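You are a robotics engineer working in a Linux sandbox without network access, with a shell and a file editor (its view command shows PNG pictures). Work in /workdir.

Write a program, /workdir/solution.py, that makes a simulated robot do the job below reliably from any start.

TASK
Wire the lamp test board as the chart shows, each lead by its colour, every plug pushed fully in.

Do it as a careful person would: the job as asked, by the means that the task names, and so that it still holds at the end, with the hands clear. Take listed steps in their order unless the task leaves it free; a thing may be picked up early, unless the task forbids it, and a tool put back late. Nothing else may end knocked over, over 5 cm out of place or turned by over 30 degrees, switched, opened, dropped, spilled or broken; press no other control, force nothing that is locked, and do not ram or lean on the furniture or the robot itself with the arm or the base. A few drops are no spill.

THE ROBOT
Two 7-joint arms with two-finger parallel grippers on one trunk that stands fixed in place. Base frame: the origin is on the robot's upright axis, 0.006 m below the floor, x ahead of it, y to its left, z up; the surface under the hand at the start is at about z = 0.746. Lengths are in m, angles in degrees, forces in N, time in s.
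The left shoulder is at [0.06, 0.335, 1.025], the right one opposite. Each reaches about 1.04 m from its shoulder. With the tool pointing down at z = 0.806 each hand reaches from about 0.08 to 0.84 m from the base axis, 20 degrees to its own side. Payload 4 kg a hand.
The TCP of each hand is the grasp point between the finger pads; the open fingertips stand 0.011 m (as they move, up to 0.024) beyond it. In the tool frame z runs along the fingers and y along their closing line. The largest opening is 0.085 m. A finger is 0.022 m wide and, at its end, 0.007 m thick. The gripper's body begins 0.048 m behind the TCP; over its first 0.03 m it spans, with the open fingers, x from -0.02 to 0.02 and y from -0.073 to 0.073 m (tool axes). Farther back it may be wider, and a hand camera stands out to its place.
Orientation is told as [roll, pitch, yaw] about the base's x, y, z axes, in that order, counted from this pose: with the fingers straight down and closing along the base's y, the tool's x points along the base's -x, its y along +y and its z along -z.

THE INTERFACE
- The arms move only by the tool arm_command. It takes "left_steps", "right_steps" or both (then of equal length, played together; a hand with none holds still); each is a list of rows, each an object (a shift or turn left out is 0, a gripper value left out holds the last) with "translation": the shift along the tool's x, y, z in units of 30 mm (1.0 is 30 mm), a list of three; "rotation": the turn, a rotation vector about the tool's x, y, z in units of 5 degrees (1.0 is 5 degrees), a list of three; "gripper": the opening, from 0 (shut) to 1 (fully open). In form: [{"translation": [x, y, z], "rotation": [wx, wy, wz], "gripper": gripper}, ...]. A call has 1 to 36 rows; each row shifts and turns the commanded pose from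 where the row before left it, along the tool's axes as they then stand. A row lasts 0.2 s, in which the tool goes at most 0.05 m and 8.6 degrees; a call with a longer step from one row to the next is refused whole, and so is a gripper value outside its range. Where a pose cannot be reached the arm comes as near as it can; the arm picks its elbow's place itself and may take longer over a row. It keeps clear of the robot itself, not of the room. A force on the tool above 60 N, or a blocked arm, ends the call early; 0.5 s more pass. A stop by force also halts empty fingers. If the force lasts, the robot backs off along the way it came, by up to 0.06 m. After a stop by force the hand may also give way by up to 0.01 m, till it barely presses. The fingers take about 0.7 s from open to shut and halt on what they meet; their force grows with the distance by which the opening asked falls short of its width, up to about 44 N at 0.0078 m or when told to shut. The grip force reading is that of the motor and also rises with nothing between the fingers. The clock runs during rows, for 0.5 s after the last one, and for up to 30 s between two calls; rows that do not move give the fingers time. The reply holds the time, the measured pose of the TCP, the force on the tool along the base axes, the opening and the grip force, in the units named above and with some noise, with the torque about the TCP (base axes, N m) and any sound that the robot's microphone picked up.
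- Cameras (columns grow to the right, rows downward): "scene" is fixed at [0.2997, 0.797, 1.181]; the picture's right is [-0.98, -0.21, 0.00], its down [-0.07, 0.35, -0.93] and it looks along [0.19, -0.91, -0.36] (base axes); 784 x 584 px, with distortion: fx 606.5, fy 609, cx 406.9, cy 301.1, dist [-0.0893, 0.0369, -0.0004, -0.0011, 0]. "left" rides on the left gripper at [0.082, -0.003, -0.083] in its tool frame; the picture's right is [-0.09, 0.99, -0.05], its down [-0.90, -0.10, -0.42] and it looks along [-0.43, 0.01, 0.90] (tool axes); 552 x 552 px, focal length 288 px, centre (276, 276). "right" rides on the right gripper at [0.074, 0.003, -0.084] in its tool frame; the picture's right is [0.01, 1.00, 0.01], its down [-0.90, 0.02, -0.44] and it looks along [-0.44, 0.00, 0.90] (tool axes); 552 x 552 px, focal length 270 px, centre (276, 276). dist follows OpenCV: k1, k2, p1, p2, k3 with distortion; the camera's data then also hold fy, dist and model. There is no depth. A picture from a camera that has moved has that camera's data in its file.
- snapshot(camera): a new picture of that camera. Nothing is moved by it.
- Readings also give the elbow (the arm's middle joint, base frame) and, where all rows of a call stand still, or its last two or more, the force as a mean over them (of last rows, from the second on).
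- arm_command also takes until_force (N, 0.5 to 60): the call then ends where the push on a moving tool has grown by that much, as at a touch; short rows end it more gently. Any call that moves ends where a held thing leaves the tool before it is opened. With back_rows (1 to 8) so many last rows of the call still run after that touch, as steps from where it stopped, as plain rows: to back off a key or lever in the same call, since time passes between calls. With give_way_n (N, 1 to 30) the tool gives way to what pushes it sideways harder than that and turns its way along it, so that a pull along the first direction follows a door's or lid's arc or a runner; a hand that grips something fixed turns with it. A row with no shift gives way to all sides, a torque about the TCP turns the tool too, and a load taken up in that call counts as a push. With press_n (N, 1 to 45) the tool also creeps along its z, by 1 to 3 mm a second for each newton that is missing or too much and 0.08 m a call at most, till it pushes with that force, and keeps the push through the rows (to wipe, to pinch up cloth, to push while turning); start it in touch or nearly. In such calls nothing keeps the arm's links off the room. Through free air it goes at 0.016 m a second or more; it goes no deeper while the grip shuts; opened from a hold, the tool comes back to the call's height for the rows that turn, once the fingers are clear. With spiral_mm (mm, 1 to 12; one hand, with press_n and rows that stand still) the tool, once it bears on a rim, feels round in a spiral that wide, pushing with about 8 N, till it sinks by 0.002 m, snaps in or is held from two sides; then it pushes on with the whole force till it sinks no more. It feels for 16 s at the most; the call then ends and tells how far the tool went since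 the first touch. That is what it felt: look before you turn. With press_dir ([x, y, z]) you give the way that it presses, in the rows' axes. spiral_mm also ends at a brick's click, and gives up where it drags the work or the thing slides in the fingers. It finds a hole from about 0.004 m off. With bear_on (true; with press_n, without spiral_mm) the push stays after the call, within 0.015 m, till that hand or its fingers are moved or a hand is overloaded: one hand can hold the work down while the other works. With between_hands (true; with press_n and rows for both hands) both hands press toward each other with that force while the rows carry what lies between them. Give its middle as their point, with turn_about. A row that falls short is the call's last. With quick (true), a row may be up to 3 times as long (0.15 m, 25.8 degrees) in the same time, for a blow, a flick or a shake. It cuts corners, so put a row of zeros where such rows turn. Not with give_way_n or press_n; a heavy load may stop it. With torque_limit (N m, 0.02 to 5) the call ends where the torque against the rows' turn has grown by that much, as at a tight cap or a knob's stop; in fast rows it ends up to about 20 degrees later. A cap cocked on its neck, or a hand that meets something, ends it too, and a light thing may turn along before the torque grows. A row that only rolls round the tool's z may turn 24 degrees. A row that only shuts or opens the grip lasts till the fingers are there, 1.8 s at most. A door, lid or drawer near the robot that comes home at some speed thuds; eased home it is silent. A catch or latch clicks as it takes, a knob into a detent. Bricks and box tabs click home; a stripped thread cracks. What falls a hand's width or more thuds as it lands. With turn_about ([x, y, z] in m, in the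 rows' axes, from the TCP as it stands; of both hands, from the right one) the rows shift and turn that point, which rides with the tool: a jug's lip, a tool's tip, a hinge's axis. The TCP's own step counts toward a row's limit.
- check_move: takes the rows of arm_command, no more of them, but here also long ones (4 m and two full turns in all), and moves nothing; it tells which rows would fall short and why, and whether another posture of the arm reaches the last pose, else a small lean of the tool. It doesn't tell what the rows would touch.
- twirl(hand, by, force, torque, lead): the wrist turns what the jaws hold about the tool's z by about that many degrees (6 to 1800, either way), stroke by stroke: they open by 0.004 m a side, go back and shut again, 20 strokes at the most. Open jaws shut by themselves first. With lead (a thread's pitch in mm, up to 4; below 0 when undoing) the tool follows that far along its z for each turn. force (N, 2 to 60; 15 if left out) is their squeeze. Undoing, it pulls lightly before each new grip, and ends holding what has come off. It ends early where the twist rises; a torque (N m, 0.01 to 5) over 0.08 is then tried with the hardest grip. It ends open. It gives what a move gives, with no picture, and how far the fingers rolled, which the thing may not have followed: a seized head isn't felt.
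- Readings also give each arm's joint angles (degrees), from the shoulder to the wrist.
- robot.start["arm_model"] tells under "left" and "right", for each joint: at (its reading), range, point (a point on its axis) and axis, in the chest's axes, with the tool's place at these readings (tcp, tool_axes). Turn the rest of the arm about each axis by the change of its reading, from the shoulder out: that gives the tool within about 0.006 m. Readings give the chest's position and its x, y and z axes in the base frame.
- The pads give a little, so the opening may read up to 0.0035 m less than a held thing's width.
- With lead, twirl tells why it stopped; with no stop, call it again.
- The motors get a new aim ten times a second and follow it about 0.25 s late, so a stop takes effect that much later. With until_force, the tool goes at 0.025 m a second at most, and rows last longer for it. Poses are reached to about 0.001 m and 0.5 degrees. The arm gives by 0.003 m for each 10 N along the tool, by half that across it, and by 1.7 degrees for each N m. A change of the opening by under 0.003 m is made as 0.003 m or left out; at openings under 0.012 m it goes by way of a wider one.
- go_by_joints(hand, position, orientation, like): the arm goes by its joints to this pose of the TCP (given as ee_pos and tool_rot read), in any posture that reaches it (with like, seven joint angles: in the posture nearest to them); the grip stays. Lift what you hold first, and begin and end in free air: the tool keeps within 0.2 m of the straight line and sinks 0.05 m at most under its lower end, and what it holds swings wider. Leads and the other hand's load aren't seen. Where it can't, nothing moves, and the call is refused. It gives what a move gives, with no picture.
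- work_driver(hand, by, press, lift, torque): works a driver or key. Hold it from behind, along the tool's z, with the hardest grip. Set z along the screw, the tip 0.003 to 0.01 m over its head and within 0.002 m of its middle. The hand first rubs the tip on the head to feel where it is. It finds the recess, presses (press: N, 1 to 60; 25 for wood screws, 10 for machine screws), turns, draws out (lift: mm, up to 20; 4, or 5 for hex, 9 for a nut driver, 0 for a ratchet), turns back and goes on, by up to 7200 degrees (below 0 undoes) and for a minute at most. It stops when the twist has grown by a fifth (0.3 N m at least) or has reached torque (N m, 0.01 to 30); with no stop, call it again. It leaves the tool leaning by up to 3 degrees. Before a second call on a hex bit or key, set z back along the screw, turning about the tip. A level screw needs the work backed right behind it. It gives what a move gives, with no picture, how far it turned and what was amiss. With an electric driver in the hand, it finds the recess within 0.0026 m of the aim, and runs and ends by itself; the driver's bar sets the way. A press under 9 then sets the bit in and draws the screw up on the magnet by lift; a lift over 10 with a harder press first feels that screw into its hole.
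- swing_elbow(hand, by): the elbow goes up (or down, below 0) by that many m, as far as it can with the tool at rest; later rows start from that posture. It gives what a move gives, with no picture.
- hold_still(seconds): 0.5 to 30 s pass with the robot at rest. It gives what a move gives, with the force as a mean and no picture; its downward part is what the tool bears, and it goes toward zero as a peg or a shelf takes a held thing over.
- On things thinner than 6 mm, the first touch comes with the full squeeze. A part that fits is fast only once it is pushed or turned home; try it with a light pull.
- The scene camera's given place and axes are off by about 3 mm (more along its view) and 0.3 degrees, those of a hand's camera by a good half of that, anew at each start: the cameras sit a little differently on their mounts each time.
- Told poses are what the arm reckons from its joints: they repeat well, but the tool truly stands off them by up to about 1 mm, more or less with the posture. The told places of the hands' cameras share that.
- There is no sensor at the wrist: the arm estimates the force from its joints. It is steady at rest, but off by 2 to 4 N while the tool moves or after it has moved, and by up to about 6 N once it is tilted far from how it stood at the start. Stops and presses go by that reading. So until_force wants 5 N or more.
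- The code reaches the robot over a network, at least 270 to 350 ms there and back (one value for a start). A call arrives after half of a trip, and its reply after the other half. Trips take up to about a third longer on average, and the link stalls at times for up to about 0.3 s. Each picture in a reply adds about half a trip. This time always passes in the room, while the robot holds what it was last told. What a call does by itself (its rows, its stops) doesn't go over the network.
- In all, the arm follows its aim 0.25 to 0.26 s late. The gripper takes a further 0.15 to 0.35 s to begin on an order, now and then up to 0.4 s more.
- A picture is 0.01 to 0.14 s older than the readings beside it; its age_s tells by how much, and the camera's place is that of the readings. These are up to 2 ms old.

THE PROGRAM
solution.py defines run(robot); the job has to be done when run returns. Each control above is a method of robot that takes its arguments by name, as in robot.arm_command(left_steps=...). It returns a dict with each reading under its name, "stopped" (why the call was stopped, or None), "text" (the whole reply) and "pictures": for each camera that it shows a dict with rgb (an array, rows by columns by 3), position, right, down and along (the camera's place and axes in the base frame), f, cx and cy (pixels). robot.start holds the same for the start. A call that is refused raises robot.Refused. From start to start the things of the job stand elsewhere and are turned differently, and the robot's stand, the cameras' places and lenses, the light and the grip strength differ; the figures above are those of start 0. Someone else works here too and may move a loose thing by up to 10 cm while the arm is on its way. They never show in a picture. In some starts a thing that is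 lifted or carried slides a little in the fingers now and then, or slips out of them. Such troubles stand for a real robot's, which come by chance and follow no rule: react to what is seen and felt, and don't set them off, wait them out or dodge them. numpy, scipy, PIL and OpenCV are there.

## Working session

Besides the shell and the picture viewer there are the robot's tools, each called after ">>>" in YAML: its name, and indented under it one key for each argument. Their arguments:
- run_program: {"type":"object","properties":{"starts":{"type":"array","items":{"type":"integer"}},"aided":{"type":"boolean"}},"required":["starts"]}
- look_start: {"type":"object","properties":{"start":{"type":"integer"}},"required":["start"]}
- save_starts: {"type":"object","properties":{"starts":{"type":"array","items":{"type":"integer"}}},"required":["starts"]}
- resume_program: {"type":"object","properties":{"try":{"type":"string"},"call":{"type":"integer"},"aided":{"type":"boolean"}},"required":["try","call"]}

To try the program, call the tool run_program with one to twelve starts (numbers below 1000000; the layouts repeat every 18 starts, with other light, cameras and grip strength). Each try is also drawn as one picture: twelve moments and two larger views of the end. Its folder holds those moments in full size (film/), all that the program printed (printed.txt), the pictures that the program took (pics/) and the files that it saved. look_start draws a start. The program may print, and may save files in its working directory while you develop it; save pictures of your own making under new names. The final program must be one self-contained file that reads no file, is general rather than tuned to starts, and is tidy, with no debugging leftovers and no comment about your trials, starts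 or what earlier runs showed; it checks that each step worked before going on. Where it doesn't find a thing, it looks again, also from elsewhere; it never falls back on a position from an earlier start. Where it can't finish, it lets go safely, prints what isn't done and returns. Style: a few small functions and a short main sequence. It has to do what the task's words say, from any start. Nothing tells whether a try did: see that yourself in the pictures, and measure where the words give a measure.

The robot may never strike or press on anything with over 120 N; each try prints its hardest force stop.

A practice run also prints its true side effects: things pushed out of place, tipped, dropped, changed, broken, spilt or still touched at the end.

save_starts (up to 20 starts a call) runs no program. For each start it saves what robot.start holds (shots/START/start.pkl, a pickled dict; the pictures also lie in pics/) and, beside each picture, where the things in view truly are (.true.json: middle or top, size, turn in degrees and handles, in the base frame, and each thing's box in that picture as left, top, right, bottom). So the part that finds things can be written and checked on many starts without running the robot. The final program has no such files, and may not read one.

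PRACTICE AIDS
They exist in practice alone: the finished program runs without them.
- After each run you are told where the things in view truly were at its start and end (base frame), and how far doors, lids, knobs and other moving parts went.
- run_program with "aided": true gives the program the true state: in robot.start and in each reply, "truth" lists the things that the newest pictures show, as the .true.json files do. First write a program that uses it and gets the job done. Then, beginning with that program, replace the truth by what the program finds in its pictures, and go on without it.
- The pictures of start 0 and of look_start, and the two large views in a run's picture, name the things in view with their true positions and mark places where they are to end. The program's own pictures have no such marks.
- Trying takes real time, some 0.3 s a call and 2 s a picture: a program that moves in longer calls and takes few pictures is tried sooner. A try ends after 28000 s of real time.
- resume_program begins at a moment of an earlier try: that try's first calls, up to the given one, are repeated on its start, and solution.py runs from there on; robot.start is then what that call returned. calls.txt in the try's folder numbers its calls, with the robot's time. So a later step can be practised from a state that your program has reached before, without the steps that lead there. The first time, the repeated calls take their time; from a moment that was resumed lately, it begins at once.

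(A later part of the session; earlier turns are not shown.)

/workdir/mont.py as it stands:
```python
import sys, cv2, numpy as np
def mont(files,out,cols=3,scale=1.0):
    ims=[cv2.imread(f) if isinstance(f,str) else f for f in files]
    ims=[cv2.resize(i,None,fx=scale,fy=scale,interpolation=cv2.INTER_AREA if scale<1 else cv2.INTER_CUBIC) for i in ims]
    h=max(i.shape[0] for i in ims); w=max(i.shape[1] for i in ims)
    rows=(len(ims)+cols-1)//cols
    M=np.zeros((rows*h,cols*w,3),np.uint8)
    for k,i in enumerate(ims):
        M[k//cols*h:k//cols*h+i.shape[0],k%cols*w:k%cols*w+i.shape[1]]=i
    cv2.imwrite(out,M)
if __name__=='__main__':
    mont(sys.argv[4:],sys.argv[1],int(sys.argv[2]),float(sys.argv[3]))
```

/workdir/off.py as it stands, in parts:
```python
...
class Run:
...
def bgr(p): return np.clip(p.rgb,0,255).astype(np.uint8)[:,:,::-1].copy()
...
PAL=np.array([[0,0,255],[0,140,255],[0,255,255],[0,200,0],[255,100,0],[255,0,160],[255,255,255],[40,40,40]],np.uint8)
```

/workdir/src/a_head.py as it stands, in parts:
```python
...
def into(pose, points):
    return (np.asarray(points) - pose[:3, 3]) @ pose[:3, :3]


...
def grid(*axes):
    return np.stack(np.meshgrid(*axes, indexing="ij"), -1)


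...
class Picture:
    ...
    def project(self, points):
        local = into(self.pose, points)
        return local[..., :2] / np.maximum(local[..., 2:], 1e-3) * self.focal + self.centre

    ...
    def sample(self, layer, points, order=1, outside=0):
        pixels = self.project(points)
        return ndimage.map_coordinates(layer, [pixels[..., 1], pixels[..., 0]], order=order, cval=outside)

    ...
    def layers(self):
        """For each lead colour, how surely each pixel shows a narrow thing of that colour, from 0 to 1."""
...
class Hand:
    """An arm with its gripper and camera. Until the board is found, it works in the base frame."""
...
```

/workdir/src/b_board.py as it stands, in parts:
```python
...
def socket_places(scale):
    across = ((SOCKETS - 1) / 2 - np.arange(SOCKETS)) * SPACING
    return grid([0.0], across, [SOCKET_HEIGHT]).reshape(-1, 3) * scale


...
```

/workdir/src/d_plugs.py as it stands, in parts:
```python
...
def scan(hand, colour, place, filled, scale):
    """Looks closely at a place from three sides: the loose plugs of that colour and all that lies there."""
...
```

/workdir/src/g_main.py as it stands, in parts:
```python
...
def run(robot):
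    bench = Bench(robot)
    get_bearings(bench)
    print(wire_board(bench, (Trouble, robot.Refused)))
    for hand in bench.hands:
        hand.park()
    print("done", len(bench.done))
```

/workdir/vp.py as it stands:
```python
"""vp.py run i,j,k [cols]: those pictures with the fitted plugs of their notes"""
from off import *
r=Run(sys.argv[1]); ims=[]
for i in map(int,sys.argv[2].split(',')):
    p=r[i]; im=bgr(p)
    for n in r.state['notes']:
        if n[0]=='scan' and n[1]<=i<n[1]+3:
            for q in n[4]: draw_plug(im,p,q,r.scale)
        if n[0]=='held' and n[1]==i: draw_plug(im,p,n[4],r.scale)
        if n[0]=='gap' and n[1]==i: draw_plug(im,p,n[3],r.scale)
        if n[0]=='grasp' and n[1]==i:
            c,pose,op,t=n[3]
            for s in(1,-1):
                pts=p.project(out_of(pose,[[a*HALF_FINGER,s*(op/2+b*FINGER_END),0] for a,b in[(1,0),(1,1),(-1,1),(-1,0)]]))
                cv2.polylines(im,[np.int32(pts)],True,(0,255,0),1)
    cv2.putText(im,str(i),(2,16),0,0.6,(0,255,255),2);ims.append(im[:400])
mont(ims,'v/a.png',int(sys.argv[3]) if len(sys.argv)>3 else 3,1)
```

View /workdir/v/a.png

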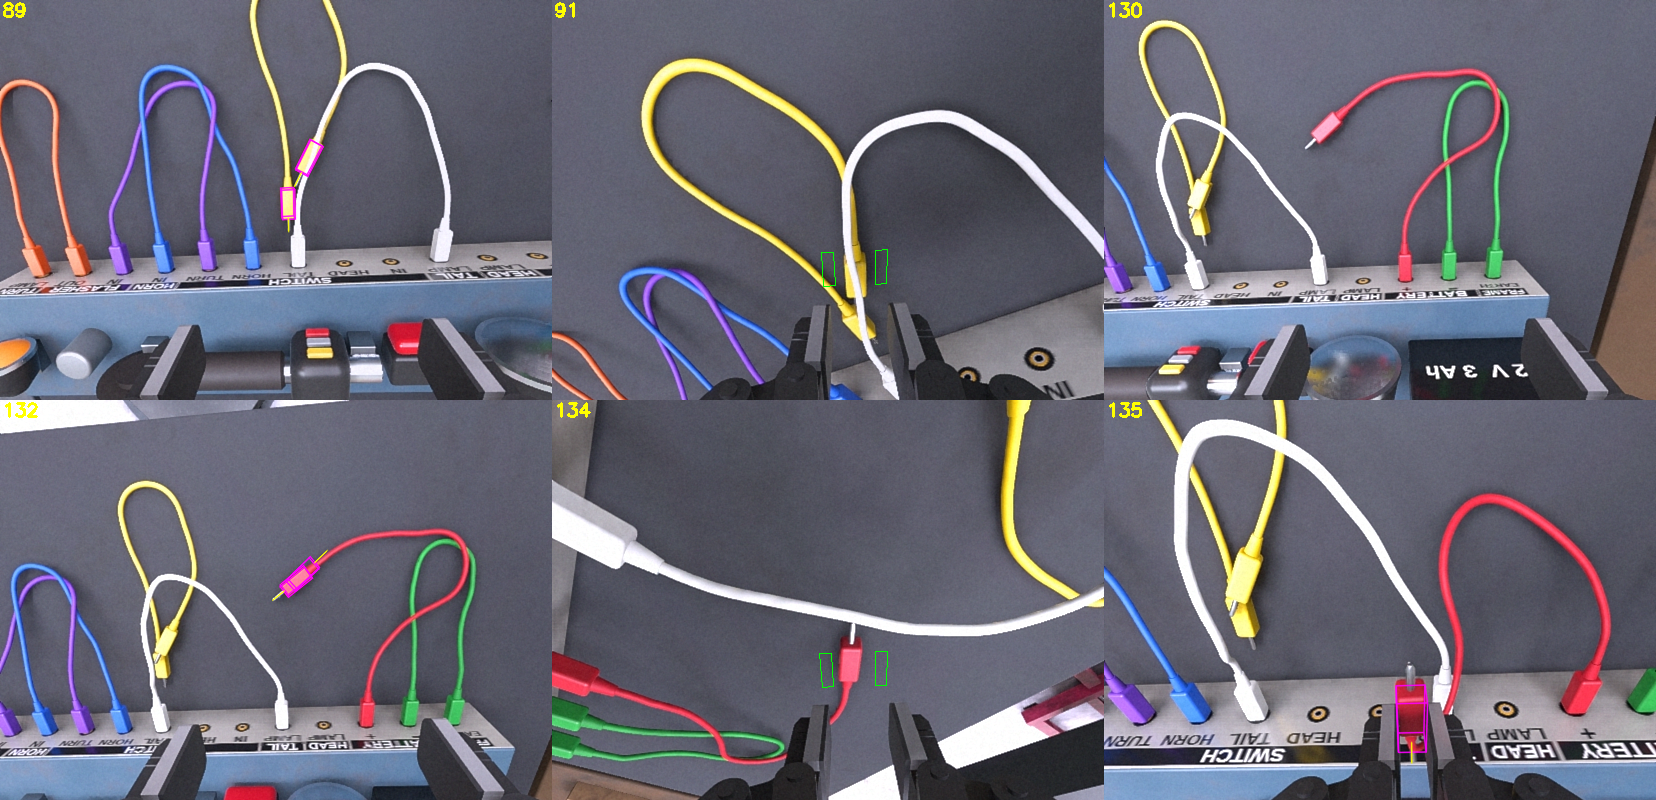

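```bash
cd /workdir && grep -E "^\[p(91|95|99|134)\]" runs/020_start57/log.txt | grep -vE "cmd|park" | cut -c1-150; for s in 46 51 58 56; do echo == $s; grep -vE "cmd|park|press" runs/020_start$s/log.txt | grep -B6 -E "TROUBLE (the f|the p|the b)" | cut -c1-170 ; grep -E "HOME" runs/020_start$s/log.txt | awk '{printf "%s", $0}' | tr -s ' '; echo; grep "gap" runs/020_start$s/log.txt | tail -15 | awk '{printf "%s %s %s %s| ", $3,$4,$5,$6}'; echo; done
```

```text
[p91]   plug 1.12 [-90.9  -8.2   5.9 -29.8   0.8  -0.4]
[p91]   plug 1.1 [-51.4 -28.7   5.9  -1.3   0.9  -6.1]
[p91]   grasp 0.0 [-94.4  -6.2   4. ] yaw -30 open 24.3
[p99]   plug 1.01 [-59.4 -24.4   5.4  -2.3   0.4  -0.2]
[p99]   plug 0.98 [-90.7  -8.5  11.3 -32.    8.    0.7]
[p99]   grasp 0.0 [-94.1  -6.4   5.3] yaw -32 open 24.3
[p134]   plug 1.26 [-139.   123.4    5.7  -54.6    0.3   -0.9]
[p134]   plug 0.57 [-146.7  129.3   16.1  130.9    5.8   -5.1]
[p134]   grasp 0.0 [-144.1  126.3    9.7] yaw -229 open 25.0
== 46
[p62]   grasp 3.89 [-39.9 -99.5   6. ] yaw 4 open 24.8
[p62]   grasp 3.43 [-87.4 -99.4  -0.1] yaw 1 open 14.1
[p63]   aside [ -87. -100.    0.] [-118.  -70.    0.]
[p66]   plug 1.11 [-32.  -92.7   5.5   3.6   0.2   7.4]
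[p66]   grasp 2.99 [-35.4 -92.1   5.7] yaw -31 open 41.4
[p67]   last look 1.11 1.24 [ 0.3 -0.5  0.1]
[p67] TROUBLE the fingers did not shut on the blue plug alone
--
[p76]   last look 1.1 1.28 [-0.3 -0.1  0. ]
[p76] TAKEN blue left socket 8 side -1
[p77]   held 0.62 [-44.3 -43.  104.2   0.    0.2   0. ] d [ 3.5 -0.4  7.   0.   0.2  0. ]
[p77]   unmoved 0.136 [ 1.3 -0.8  2.5]
[p77]   board 5 of 9 6 [ 0.  -0.8  0. ] max 0.8
[p77]   felt 22.6 [-4.7 -2.5] False 
[p77] TROUBLE the pin did not find its socket
[p24] HOME [-10. -2. 2.] 2.1[p30] HOME [-12. -1. 0.] 1.9[p39] HOME [-10. 1. 5.] 1.1[p45] HOME [0. 0. 0.] 2.3[p54] HOME [-9. -1. -7.] 2.2[p83] HOME [-15. 3. 0.] 0.7[p92] HOME [0. 0. 0.] 0.2[p98] HOME [0. 0. 0.] -0.8[p116] HOME [-5. 0. -4.] 1.7[p122] HOME [-9. 2. 2.] 1.4[p131] HOME [-8. 1. 5.] 1.4[p141] HOME [-5. -1. 0.] 1.9[p159] HOME [-6. 13. -3.] 2.4[p165] HOME [-17. 1. -1.] 2.8
green 1.09 [-1.6 0.8| green 1.08 [-1. 0.4| red 1.15 [-1.2 0.1| yellow 1.04 [-1.5 1.2| white 1.21 [-1.1 1.2| red 1.17 [-1.2 1.| yellow 0.97 [-1.1 -0.6| white 1.24 [-1.5 0.| blue 1.12 [-0.8 -0.3| purple 1.14 [-0.9 -0.7| blue 1.18 [-1.2 -0.9| purple 1.15 [-2.4 -0.6| purple 1.17 [-1.7 0.4| orange 1.06 [-1.1 -0.3| orange 1.08 [-1.9 0.| 
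== 51
[p100] lead blue
[p100]   plug 0.96 [-140.8  -72.7    6.    -2.2    0.     0. ]
[p100]   plug 0.87 [  -5.7 -136.4    6.    -0.4    0.     0. ]
[p103]   plug 0.86 [-141.7  -74.6   20.4   11.2  -44.3   19.5]
[p103]   grasp 0.58 [-144.5  -75.2   17.2] yaw 11 open 26.2
[p104]   last look 0.97 1.13 [0.3 0.1 0.3]
[p104] TROUBLE the fingers did not shut on the blue plug alone
[p24] HOME [-8. -1. 2.] 0.2[p36] HOME [0. 0. 0.] 0.3[p54] HOME [-8. 1. 2.] 1.4[p60] HOME [0. 0. 0.] 2.0[p69] HOME [-7. -1. 0.] 1.9[p75] HOME [0. 0. 0.] 0.9[p84] HOME [ 0. 0. -0.] 0.6[p90] HOME [-10. 1. 4.] 3.4[p99] HOME [-10. -0. -0.] 1.9[p110] HOME [-12. 2. 3.] 2.4[p119] HOME [-7. -1. 1.] 0.0[p125] HOME [-4. 1. -1.] -0.1[p134] HOME [-1. 0. 0.] -0.4[p140] HOME [0. 0. 1.] -0.2
green 0.85 [-1.1 0.1| green 0.8 [-1.3 -0.| red 1.09 [-1.5 -0.4| yellow 0.96 [-1.6 -0.2| white 1.17 [-0.7 0.5| red 0.98 [-1. 0.4| yellow 0.94 [-1.9 -0.| white 1.15 [-0.1 0.5| blue 1.03 [-0.2 0.4| purple 1.02 [ 0.7| blue 1.16 [ 0.3| purple 0.98 [ 0.8| purple 0.93 [0.4 0.7| orange 1.18 [ 0.3| orange 1.13 [ 0.2| 
== 58
[p52]   grasp 0.0 [-35.9 -68.4   3.8] yaw 22 open 23.9
[p53]   last look 0.87 1.23 [ 0.3 -0.   0. ]
[p53] TAKEN purple right socket 11 side 1
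[p54]   held 0.94 [ -47.6 -204.6   96.     0.    -0.2    0. ] d [-0.4 -0.6 -0.5  0.  -0.1  0. ]
[p54]   unmoved 0.0 [-0.3 -0.7 -0.5]
[p54]   board 5 of 10 5 [ -1.2 -41.6   1.7] max 41.6
[p54] TROUBLE the board has moved
[p24] HOME [0. 0. 0.] 0.6[p30] HOME [0. 0. 0.] 0.8[p39] HOME [ 0. 0. -0.] 2.0[p45] HOME [0. 0. 0.] 1.4[p63] HOME [0. 0. 0.] 1.2[p69] HOME [0. 0. 0.] 2.9[p78] HOME [0. 0. 0.] 1.7[p88] HOME [0. 0. 0.] 2.6[p97] HOME [0. 0. 0.] 1.0[p103] HOME [0. 0. 0.] 1.1[p112] HOME [0. 0. 0.] 0.9[p118] HOME [0. 0. 0.] 0.2[p127] HOME [0. 0. 0.] 2.5[p133] HOME [0. 0. 0.] 0.4
green 1.05 [-0.6 0.2| green 1.06 [-0.8 -0.| red 1.11 [ -1.| yellow 0.99 [-0.6 -0.2| white 1.16 [-1.1 -0.3| red 1.08 [-0.6 -0.1| yellow 1.02 [-1.2 -0.1| white 1.14 [-1.2 -0.3| blue 1.02 [-1.4 -0.1| purple 0.98 [-1.6 0.2| blue 1.03 [-1.6 0.3| purple 1.02 [-2.8 -0.2| purple 1.0 [-2.6 0.3| orange 1.06 [-1.8 -0.2| orange 1.02 [-1.5 0.1| 
== 56
[p24] HOME [-24. 1. -0.] 0.1[p36] HOME [-21. 2. -1.] -0.7[p45] HOME [-16. 0. 1.] 0.7[p51] HOME [-23. 2. 1.] -0.7[p60] HOME [-25. 1. 3.] -4.9[p66] HOME [-25. -3. 2.] -0.3[p75] HOME [-33. -5. 2.] 0.4[p81] HOME [-30. -4. 1.] 0.7[p90] HOME [-19. -3. 3.] 2.6[p96] HOME [-26. -2. 4.] 1.1[p105] HOME [-23. -1. -0.] 0.5[p111] HOME [-24. 0. 2.] 1.0[p120] HOME [-30. -3. 3.] 1.4[p126] HOME [-31. 2. 2.] -1.1
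green 0.81 [1.6 0.| green 0.88 [ 1.| red 1.11 [ 0.4| yellow 1.05 [ 1.1| white 1.21 [ 0.9| red 1.05 [ 0.4| yellow 1.09 [ 0.7| white 1.16 [1. 0.| blue 1.05 [ 1.1| purple 1.0 [0.5 0.2| blue 1.06 [1. 0.4| purple 0.99 [ 0.1| purple 0.95 [0.3 0.2| orange 1.11 [ 0.1| orange 1.03 [ 0.2| 
```

```bash
cd /workdir && python3 - <<'E'
import subprocess,cv2,numpy as np
ims=[]
for r,i in [('020_start58','53'),('020_start46','64'),('020_start46','66'),('020_start46','76'),('020_start51','101'),('020_start51','103')]:
    subprocess.run(['python3','vp.py',r,i,'1']); ims.append(cv2.imread('v/a.png'))
from mont import mont
mont(ims,'v/a.png',3,1)
E
```

```text
(no output)
```

View /workdir/v/a.png

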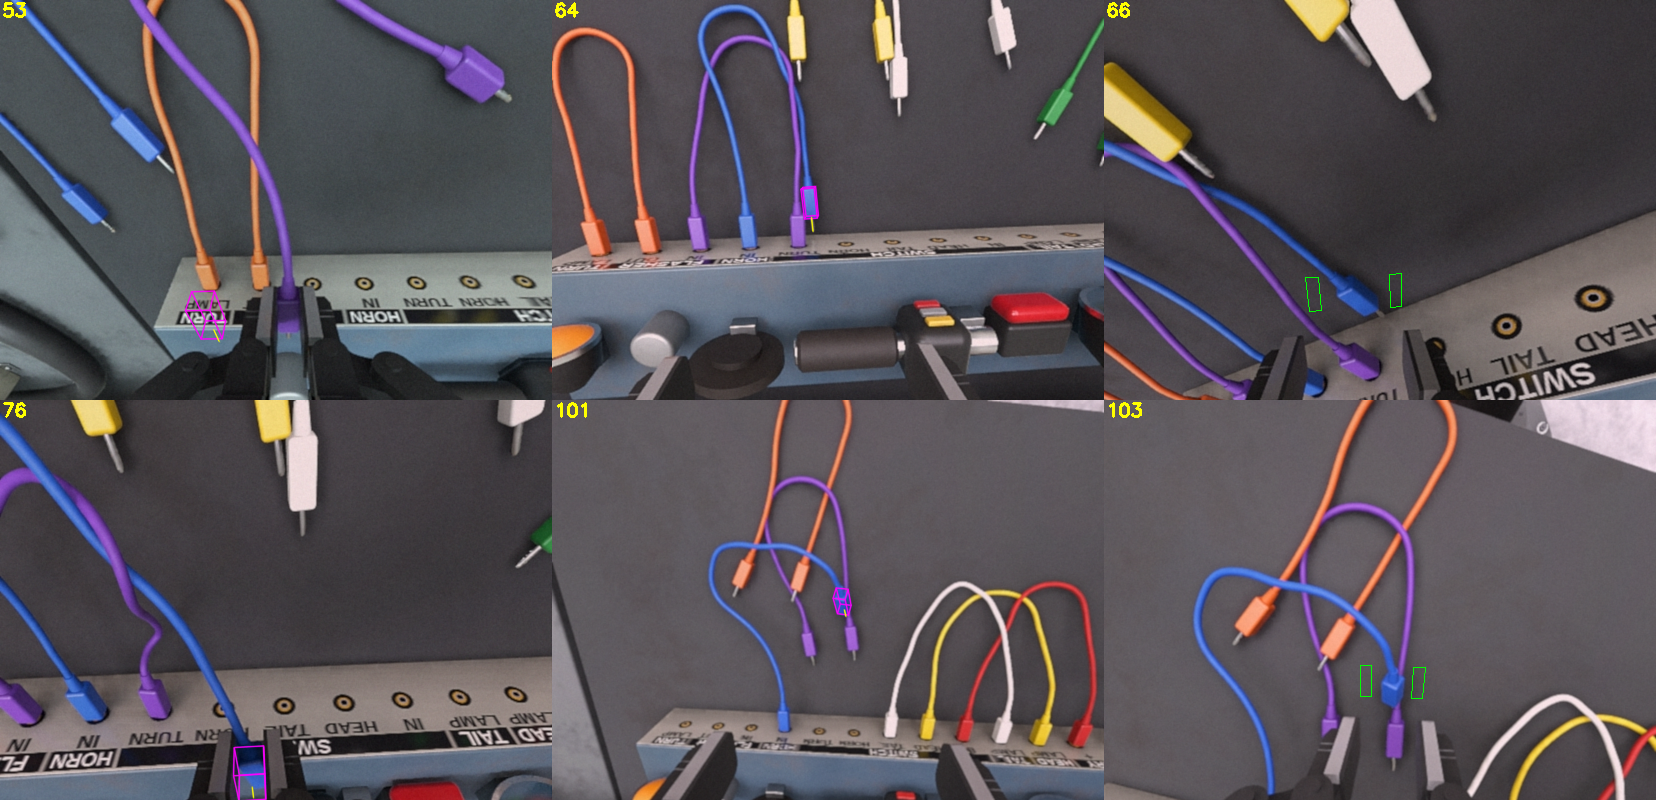

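```bash
cd /workdir && cat runs/020_*/log.txt | grep -o "heard: [a-z ,]*" | sort | uniq -c; grep -E "^\[p(53|54|55|5[6-9]|6[0-3])\]" runs/020_start46/log.txt | grep -vE "park|press|grasp" | cut -c1-150 | head -50; python3 vp.py 020_start46 50,53,54,56,60,62; python3 - <<'E'
from off import *
import glob
for d in sorted(glob.glob('runs/020_*')):
    r=Run(d); N=r.state['notes']; out=[]
    seen=set()
    for i,n in enumerate(N):
        if n[0]=='seated' and n[2] not in seen:
            seen.add(n[2])
            m=next((m for m in N[i:] if m[0]=='scan' and m[2]==n[2]),None)
            if m and len(m[4]):
                q=m[4][0]; y=socket_places(r.scale)[n[3],1]
                out.append(f"{n[2][0]}{n[3]}({q[0]*1e3:.0f},{(q[1]-y)*1e3:.0f},{q[2]*1e3:.0f};{q[3]:.0f},{q[4]:.0f})")
    print(d[-2:],*out)
E
```

```text
     80 heard: snap
      1 heard: thud
[p53]   last look 0.97 1.11 [-2.9 -0.1  0. ]
[p53]    cmd 492.7 r 5 {'until_force': 15} [ -37.  -423.9   15.5] [  0.  -26.4  18.3] F [-0. -2. -3.] w 0.0227 q [-35  79 -80 103 104  61 124] 
[p53]    cmd 494.4 r 4 {'until_force': 8} [ -30.9 -423.9    5.7] [  0.  -26.4  18.3] F [-2. -3. -3.] w 0.0227 q [-35  80 -79 102 104  60 125] 
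[p53]    cmd 496.0 r 1  [ -31.  -423.4    6.2] [  0.  -27.   18.3] F [-1. -2. -2.] w 0.0122 q [-35  80 -78 102 105  60 124] 
[p53] TAKEN blue right socket 10 side 1
[p53]    cmd 500.0 r 5 {'until_force': 12} [ -65.5 -423.3   75.1] [ -0.1 -27.   18.3] F [-1. -1. -4.] w 0.0122 q [-38  73 -85 108  98  64 123] 
[p53]    cmd 512.3 r 15 {'until_force': 12} [ -70.7 -423.2  361. ] [  0.  -27.   18.3] F [-3. -1. -2.] w 0.0122 q [ -38   52 -106   81   68   86  146]
[p53]    cmd 520.4 r 36  [ -59.9 -115.9  293.2] [  0.2 -26.6   6.3] F [-0. -3. -1.] w 0.0122 q [ 13  53 -79  65  77  87 110] 
[p53]    cmd 523.2 r 10  [-109.9 -115.1  200.5] [  0.1 -26.7   6.3] F [ 1. -1. -2.] w 0.0122 q [ 10  56 -78  85  81  80  93] 
[p53]    cmd 526.2 r 11  [ -58.6 -165.    96.8] [  0.2 -26.6   6.3] F [-1. -2. -4.] w 0.0122 q [  4  65 -72  89  91  71  92] 
[p54]   held 0.76 [ -48.  -164.9   96.1    0.    -1.3    0. ] d [-0.5  0.1 -1.   0.  -1.6  0. ]
[p54]   unmoved 0.019 [-0.5  0.1 -1.1]
[p54]   board 3 of 10 3 [ 0.4  0.1 -0. ] max 0.4
[p54]    cmd 530.8 r 5 {'until_force': 12} [ -42.7 -145.5   37.9] [  0.1 -26.6   6.3] F [ 0. -1. -2.] w 0.0122 q [  8  70 -67  86  96  68  90] 
[p54]    cmd 534.7 l 10  [-17.1 -34.6 198.1] [-44.7   0.   31.4] F [ 1.  1. -1.] w 0.0 q [-42  76 -98 100  75  51  89] 
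[p54]    cmd 538.1 l 9  [  5.9 -86.4  86.6] [-44.7  -0.1  31.3] F [-1. -0.  0.] w 0.0 q [-34  84 -86  98  89  41  83] 
[p54]    cmd 539.5 l 3  [  5.3 -87.4  82.5] [-45.5  -0.2  31.3] F [-3.  1. 11.] w 0.0 q [-34  85 -86  98  91  40  82] 
[p54]    cmd 541.0 l 3  [  5.3 -87.3  82.6] [-46.3  -0.7  31.3] F [-3.  2. 27.] w 0.0 q [-35  85 -86  99  92  39  82] 
[p54]   felt 3.9 [-0.4  1. ] False 
[p54]    cmd 561.9 r 10  [ -27.6 -146.3   38.5] [ -2.4 -24.1   8. ] F [ -9.   2. -11.] w 0.0122 q [ 10  69 -63  79  88  66  99] 
[p54]    cmd 564.7 r 10  [ -26.3 -146.4   38.2] [ -2.3 -24.2   7.8] F [-12.   2. -10.] w 0.0122 q [ 10  69 -63  78  88  66  98] ['heard: snap']
[p54]   HOME [-9. -1. -7.] 2.2
[p54]    cmd 565.8 r 1  [ -26.2 -146.4   38.3] [ -2.5 -24.1   8. ] F [ -4.   4. -13.] w 0.0122 q [ 11  69 -63  78  88  66  99] 
[p54]    cmd 568.6 l 10  [-19.3 -35.8 198.1] [-45.2   0.   31.8] F [-1. -0. -2.] w 0.0 q [-42  76 -97 101  76  49  88] 
[p54]    cmd 570.4 r 1  [ -26.2 -146.4   38.3] [ -2.5 -24.2   7.9] F [-1. -2. -2.] w 0.0224 q [ 11  69 -63  79  88  66  98] 
[p54]    cmd 572.3 r 5  [ -45.  -149.4  102.1] [ -3.1 -25.7   7.2] F [ 0. -2. -2.] w 0.0224 q [ 10  62 -65  82  85  70  97] 
[p54]    cmd 573.9 r 4  [ -70.6 -149.4  219.7] [ -3.  -25.7   7.2] F [ 0. -2. -3.] w 0.0224 q [  9  53 -72  78  75  79 104] 
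[p54]    cmd 581.3 l 8  [ -59.5 -146.2  199.4] [ 0.1 -0.3  6.4] F [ 1.  3. -1.] w 0.0848 q [  8  65 -81  49  65 100 117] 
[p55]   board 5 of 9 5 [-0.1 -0.7  0. ] max 0.7
[p55] lead blue
[p55]   plug 0.85 [  -9.7 -146.8    6.     3.4    0.     0. ]
[p55]   plug 0.72 [-129.9 -112.6    6.    41.7    0.     0. ]
[p55]   plug 0.56 [-114.4  -97.     6.    39.7    0.     0. ]
[p55]    cmd 584.1 l 5  [-180.  -187.9   99.7] [  0.  -10.2  28.4] F [2. 2. 1.] w 0.0848 q [ 14  62 -69  81  67  81  64] 
[p56]    cmd 586.3 l 4  [ -99.7 -112.5  190. ] [-0.2  0.1  6.3] F [ 1. -0. -0.] w 0.0848 q [  0  62 -80  66  60  94 110] 
[p57]    cmd 589.2 l 4  [-179.5  -37.4   99. ] [  0.1 -10.2 -15.8] F [-0.  1. -3.] w 0.0848 q [-16  61 -84 109  74  73 105] 
[p58]   plug 1.0 [-120.2 -102.9    6.1   42.    -0.4    1. ]
[p58]    cmd 595.6 l 15  [-174.3 -167.4   55.2] [ 0.  -2.3 68.4] F [1. 1. 0.] w 0.0192 q [ 10  64 -65  80  60  74  32] 
[p59]    cmd 598.7 l 5 {'until_force': 15} [-174.4 -165.8   12.1] [ 0.  -2.3 68.4] F [ 1.  2. -2.] w 0.0192 q [ 10  67 -62  82  63  70  31] 
[p59]    cmd 600.5 l 5 {'until_force': 8} [-173.5 -165.5    0.1] [ 0.1 -1.9 68.4] F [1. 1. 1.] w 0.0192 q [ 10  69 -62  82  64  69  30] 
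[p59]    cmd 602.5 l 1  [-173.5 -165.3    0.1] [ 0.1 -1.9 68.4] F [1. 1. 1.] w 0.0019 q [ 10  69 -62  82  64  69  30] 
[p59]   aside [-174. -165.    0.] [-173.  -96.    0.]
[p59]    cmd 607.7 l 11 {'until_force': 10} [-172.4  -95.7   12. ] [ 0.1 -1.8 47.7] F [1. 0. 1.] w 0.0019 q [ -1  66 -66  93  67  68  49] ['stopped in
[p59]    cmd 609.1 l 1  [-172.5  -94.7   12.1] [ 0.  -1.8 47.2] F [0. 0. 0.] w 0.0147 q [ -1  66 -66  94  67  68  50] 
[p59]    cmd 611.1 l 5  [-174.6  -95.4   71.7] [-0.1 -1.9 46.7] F [1. 1. 1.] w 0.0147 q [ -2  61 -70  92  62  73  53] 
[p59]    cmd 614.1 l 10  [-170.6  -27.4   99.3] [  0.  -10.1 -15.9] F [1. 1. 0.] w 0.0848 q [-18  61 -84 109  74  73 107] 
[p60]    cmd 616.2 l 4  [ -90.8 -102.7  189.3] [-0.1  0.4  6.4] F [1. 1. 0.] w 0.0848 q [ -1  61 -79  65  59  93 112] 
[p61]    cmd 618.4 l 4  [-169.7 -177.7   98.8] [  0.3 -10.3  28.3] F [ 0.  2. -1.] w 0.0848 q [ 16  55 -56  82  57  72  70] 
[p62]   plug 1.0 [-29.  -98.9   5.8   3.6   2.2   4. ]
[p62]    cmd 622.4 l 6  [-89.4 -99.8  54.1] [-0.1 -2.   7.2] F [-0.  2. -0.] w 0.0141 q [ -1  64 -62  78  59  71 107] 
45 o12(-84,-101,5;-47,1) p11(-110,116,5;61,0) b10(-124,72,5;69,-1) g0(-53,-105,6;-43,0) y3(-57,-108,5;-49,0) w4(-69,-98,5;-37,-0) r2(-24,-65,6;-7,-2)
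46 o12(-79,-105,5;-43,1) p9(-97,-104,5;-49,-0) b10(-120,43,6;42,-0) w4(-98,-106,5;-52,-0) y3(-136,-94,7;-67,-6) g1(-105,69,6;41,-7) r2(-73,-94,5;-7,-0)
51 g0(-136,-51,5;-57,-0) r5(-88,109,6;47,-0) y6(-131,93,8;50,-8) w4(-89,-99,7;-46,-7) b10(-142,62,20;11,-44) o13(-129,88,7;42,1) p11(-144,53,6;63,0)
56 g1(-106,105,5;48,-1) r5(-131,116,9;76,-10) w4(-77,-112,7;-27,-2) y6(-138,56,9;55,-1) p11(-87,108,6;-1,-0) b8(-129,-98,12;-54,4) o12(-155,-112,6;-75,-0)
57 p11(-103,96,6;38,-0) b10(-134,70,6;87,-2) o13(-134,81,5;66,-0) w7(-134,74,7;63,-0) g0(-137,-65,7;-66,-1) r2(-139,-65,6;-55,0) y6(-103,55,7;109,2)
58 g0(-44,-103,5;-43,-0) o13(-107,96,6;55,1) p9(-110,-91,7;-55,-2) b10(-133,35,7;41,-1) r5(-115,80,6;52,-1) y3(-95,-134,5;-46,1) w4(-127,-87,6;-59,-0)
```

View /workdir/v/a.png

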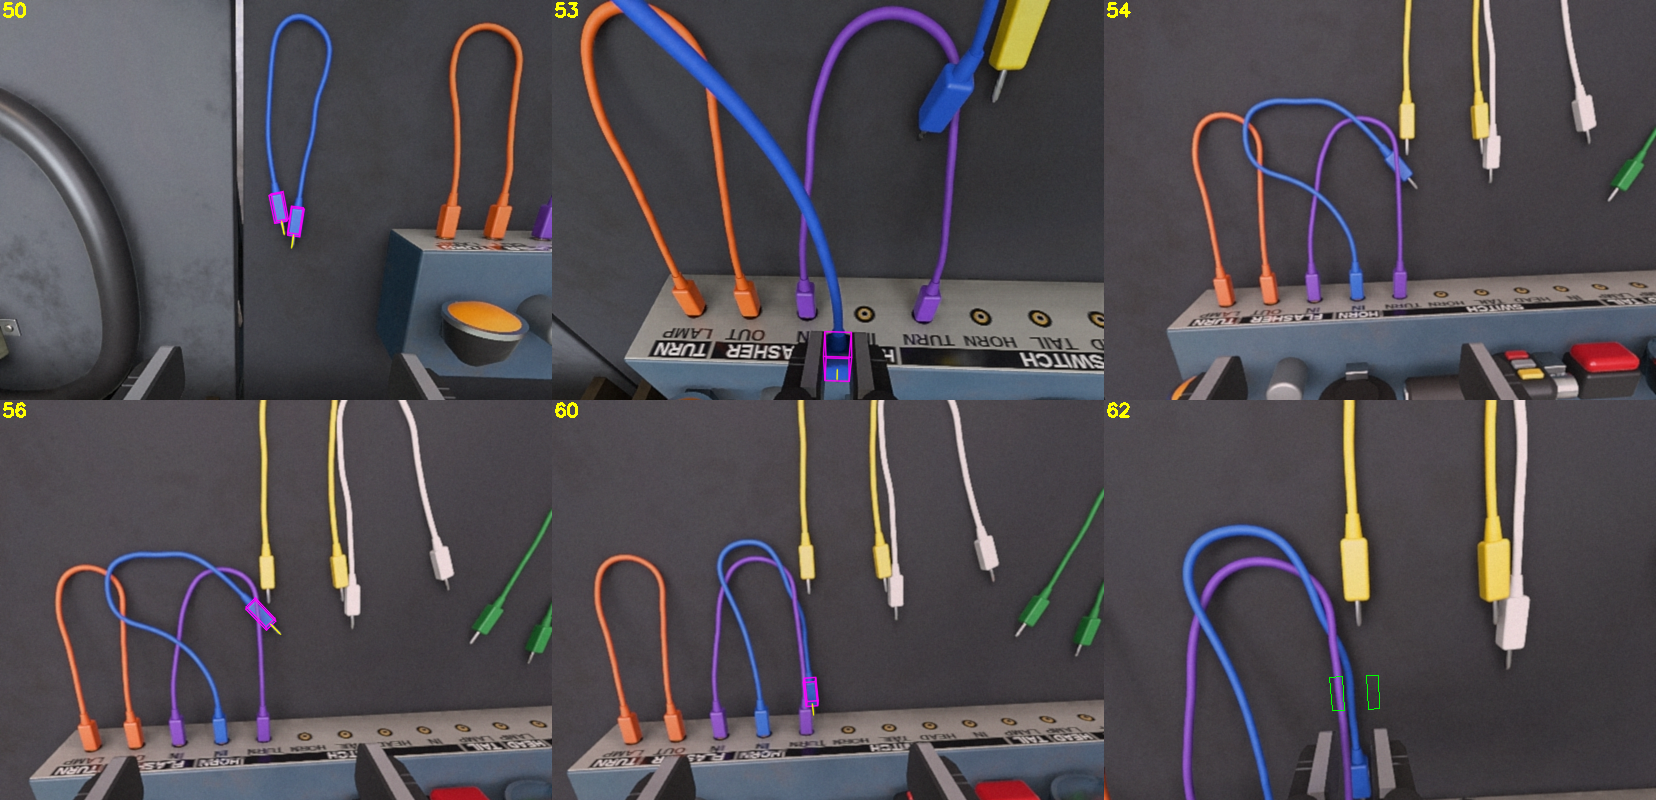

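```bash
cd /workdir && cat >> off.py <<'E'
class FakeHand:
    def __init__(s,pics): s.p=list(pics); s.name=pics[0].meta['hand']; s.side=1 if s.name=='left' else -1; s.board=pics[0].meta['board']
    def pose(s): return np.eye(4)
    def travel(s,*a,**k): pass
    def look(s): return s.p.pop(0)
    def reaches(s,*a): return True
    strain=Hand.strain
def done_at(r,k): return [n[3] for n in r.state['notes'] if n[0]=='seated' and n[1]<=k]
def rescan(r,k):
    n=next(n for n in r.state['notes'] if n[0]=='scan' and n[1]==k)
    h=FakeHand([r[k+i] for i in range(3)])
    return h,scan(h,n[2],n[3],socket_places(r.scale)[done_at(r,k)],r.scale),n
def cloud(s,c,R=0.13,z=3):
    N=int(2*R*1000*z); im=np.zeros((N,N,3),np.uint8)
    for i in np.argsort(s.points[:,2]):
        x,y,h=s.points[i]; col=cv2.applyColorMap(np.uint8([[min(255,40+h*5000)]]),cv2.COLORMAP_JET)[0,0].tolist()
        a,b=int((y-c[1]+R)*1000*z),int((x-c[0]+R)*1000*z); cv2.rectangle(im,(a-z,b-z),(a+z-1,b+z-1),col,-1)
    return im
E
python3 - <<'E'
from off import *
r=Run('020_start57'); h,s,n=rescan(r,88)
ims=[cloud(s,n[3],z=2)]+[PAL[p.labels][:520,:520] for p in s.pictures]
mont(ims,'v/a.png',4,0.8)
E
grep -c aside runs/020_*/log.txt; grep -B3 -A2 "thud" runs/020_*/log.txt | cut -c1-220
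```

```text
  plug 1.12 [-90.9  -8.2   5.9 -29.8   0.8  -0.4]
  plug 1.1 [-51.4 -28.7   5.9  -1.3   0.9  -6.1]
runs/020_start45/log.txt:2
runs/020_start46/log.txt:4
runs/020_start51/log.txt:0
runs/020_start56/log.txt:0
runs/020_start57/log.txt:0
runs/020_start58/log.txt:1
runs/020_start51/log.txt-[p68] TAKEN yellow left socket 6 side 1
runs/020_start51/log.txt-[p68]    cmd 628.4 l 5 {'until_force': 12} [-143.3  -48.2   74.9] [  0.2 -17.6 -11.6] F [-1.  1. -1.] w 0.0113 q [  5  47 -57 110  72  51  90] 
runs/020_start51/log.txt-[p68]    cmd 640.7 l 15 {'until_force': 12} [-141.9  -47.6  360.4] [  0.1 -17.6 -11.6] F [-1.  0. -2.] w 0.0113 q [ -4  30 -77  78  44  84 123] 
runs/020_start51/log.txt:[p68]    cmd 648.0 l 32  [-109.1   70.8  199.2] [  0.1 -15.8   7. ] F [-1. -2. -0.] w 0.0113 q [-19  33 -70 105  51  62 103] ['heard: thud']
runs/020_start51/log.txt-[p68]    cmd 651.3 l 12  [-49.1  -0.1  91.9] [  0.2 -15.7   7. ] F [-1.  1. -1.] w 0.0113 q [ -1  49 -55  97  64  58  94] 
runs/020_start51/log.txt-[p69]   held 0.82 [-46.1   0.2  93.9   0.   -0.    0. ] d [-0.4  0.2 -0.6  0.   0.   0. ]
```

View /workdir/v/a.png

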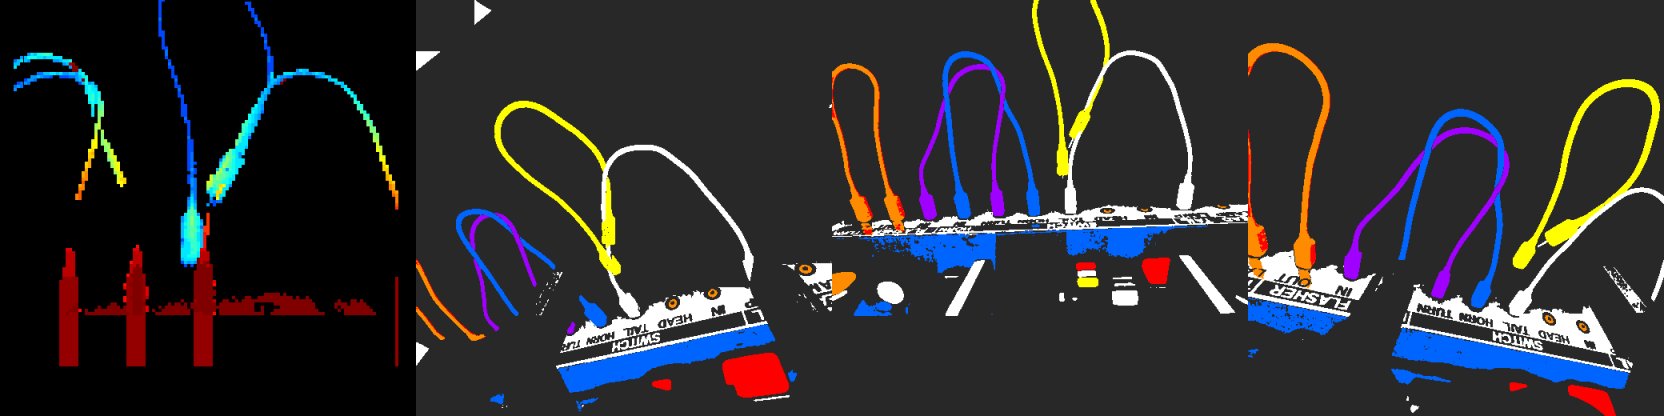

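```bash
cd /workdir && python3 - <<'E'
from off import *
r=Run('020_start57'); h,s,n=rescan(r,88)
for x in np.arange(-0.12,-0.04,0.01):
    P=grid([x],np.arange(-0.04,0.03,0.0005),np.arange(0.012,0.05,0.0005))[0]
    L=np.array([p.sample(p.layers['white'],P) for p in s.pictures]); m=L.min(0); i=np.unravel_index(m.argmax(),m.shape)
    print(round(x,3),P[i]*1e3,m.max().round(2),(m>0.45).sum()/16)
g=[n for n in r.state['notes'] if n[0]=='grasp' and n[1]==91][0][3]
loc=into(g[1],s.points[~s.own]); k=(abs(loc[:,0])<0.02)&(abs(loc[:,1])<0.02); print((loc[k]*1e3).round(1).tolist())
ims=[]
for p in s.pictures+[r[91]]:
    c=p.project([-0.085,-0.008,0.015]).astype(int); ims.append(cv2.resize(cv2.getRectSubPix(bgr(p),(120,120),tuple(map(float,c))),None,fx=3,fy=3,interpolation=cv2.INTER_CUBIC))
mont(ims,'v/a.png',4,1)
E
```

```text
  plug 1.12 [-90.9  -8.2   5.9 -29.8   0.8  -0.4]
  plug 1.1 [-51.4 -28.7   5.9  -1.3   0.9  -6.1]
-0.12 [-120.    4.   13.] 1.0 4.75
-0.11 [-110.   -1.   16.] 1.0 2.4375
-0.1 [-100.    -2.    21.5] 0.12 0.0
-0.09 [-90.   -9.5  27.5] 0.12 0.0
-0.08 [-80. -12.  25.] 1.0 4.9375
-0.07 [-70.  -18.   30.5] 0.37 0.0
-0.06 [-60.  -20.5  34.5] 1.0 5.5
-0.05 [-50. -21.  35.] 1.0 4.625
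[[19.8, -4.6, -16.4], [19.2, -4.6, -18.3], [19.8, -3.6, -10.2], [19.3, -3.6, -12.1], [18.7, -3.6, -14.0], [18.1, -3.6, -15.9], [17.5, -3.6, -17.8], [14.9, -4.4, -17.1], [17.0, -2.6, -13.5], [16.4, -2.6, -15.4], [16.1, -3.4, -7.0], [15.6, -3.4, -8.9], [15.0, -3.4, -10.8], [13.3, -3.4, -16.6], [12.7, -3.4, -18.5], [-15.4, 0.9, -16.3], [-16.0, 0.9, -18.2], [-13.9, 2.6, -14.6], [-14.5, 2.6, -16.6], [-16.5, 1.9, -13.8], [-17.1, 1.9, -15.8], [-18.2, 2.9, -13.3], [-18.7, 2.9, -15.3], [-19.3, 2.9, -17.2]]
```

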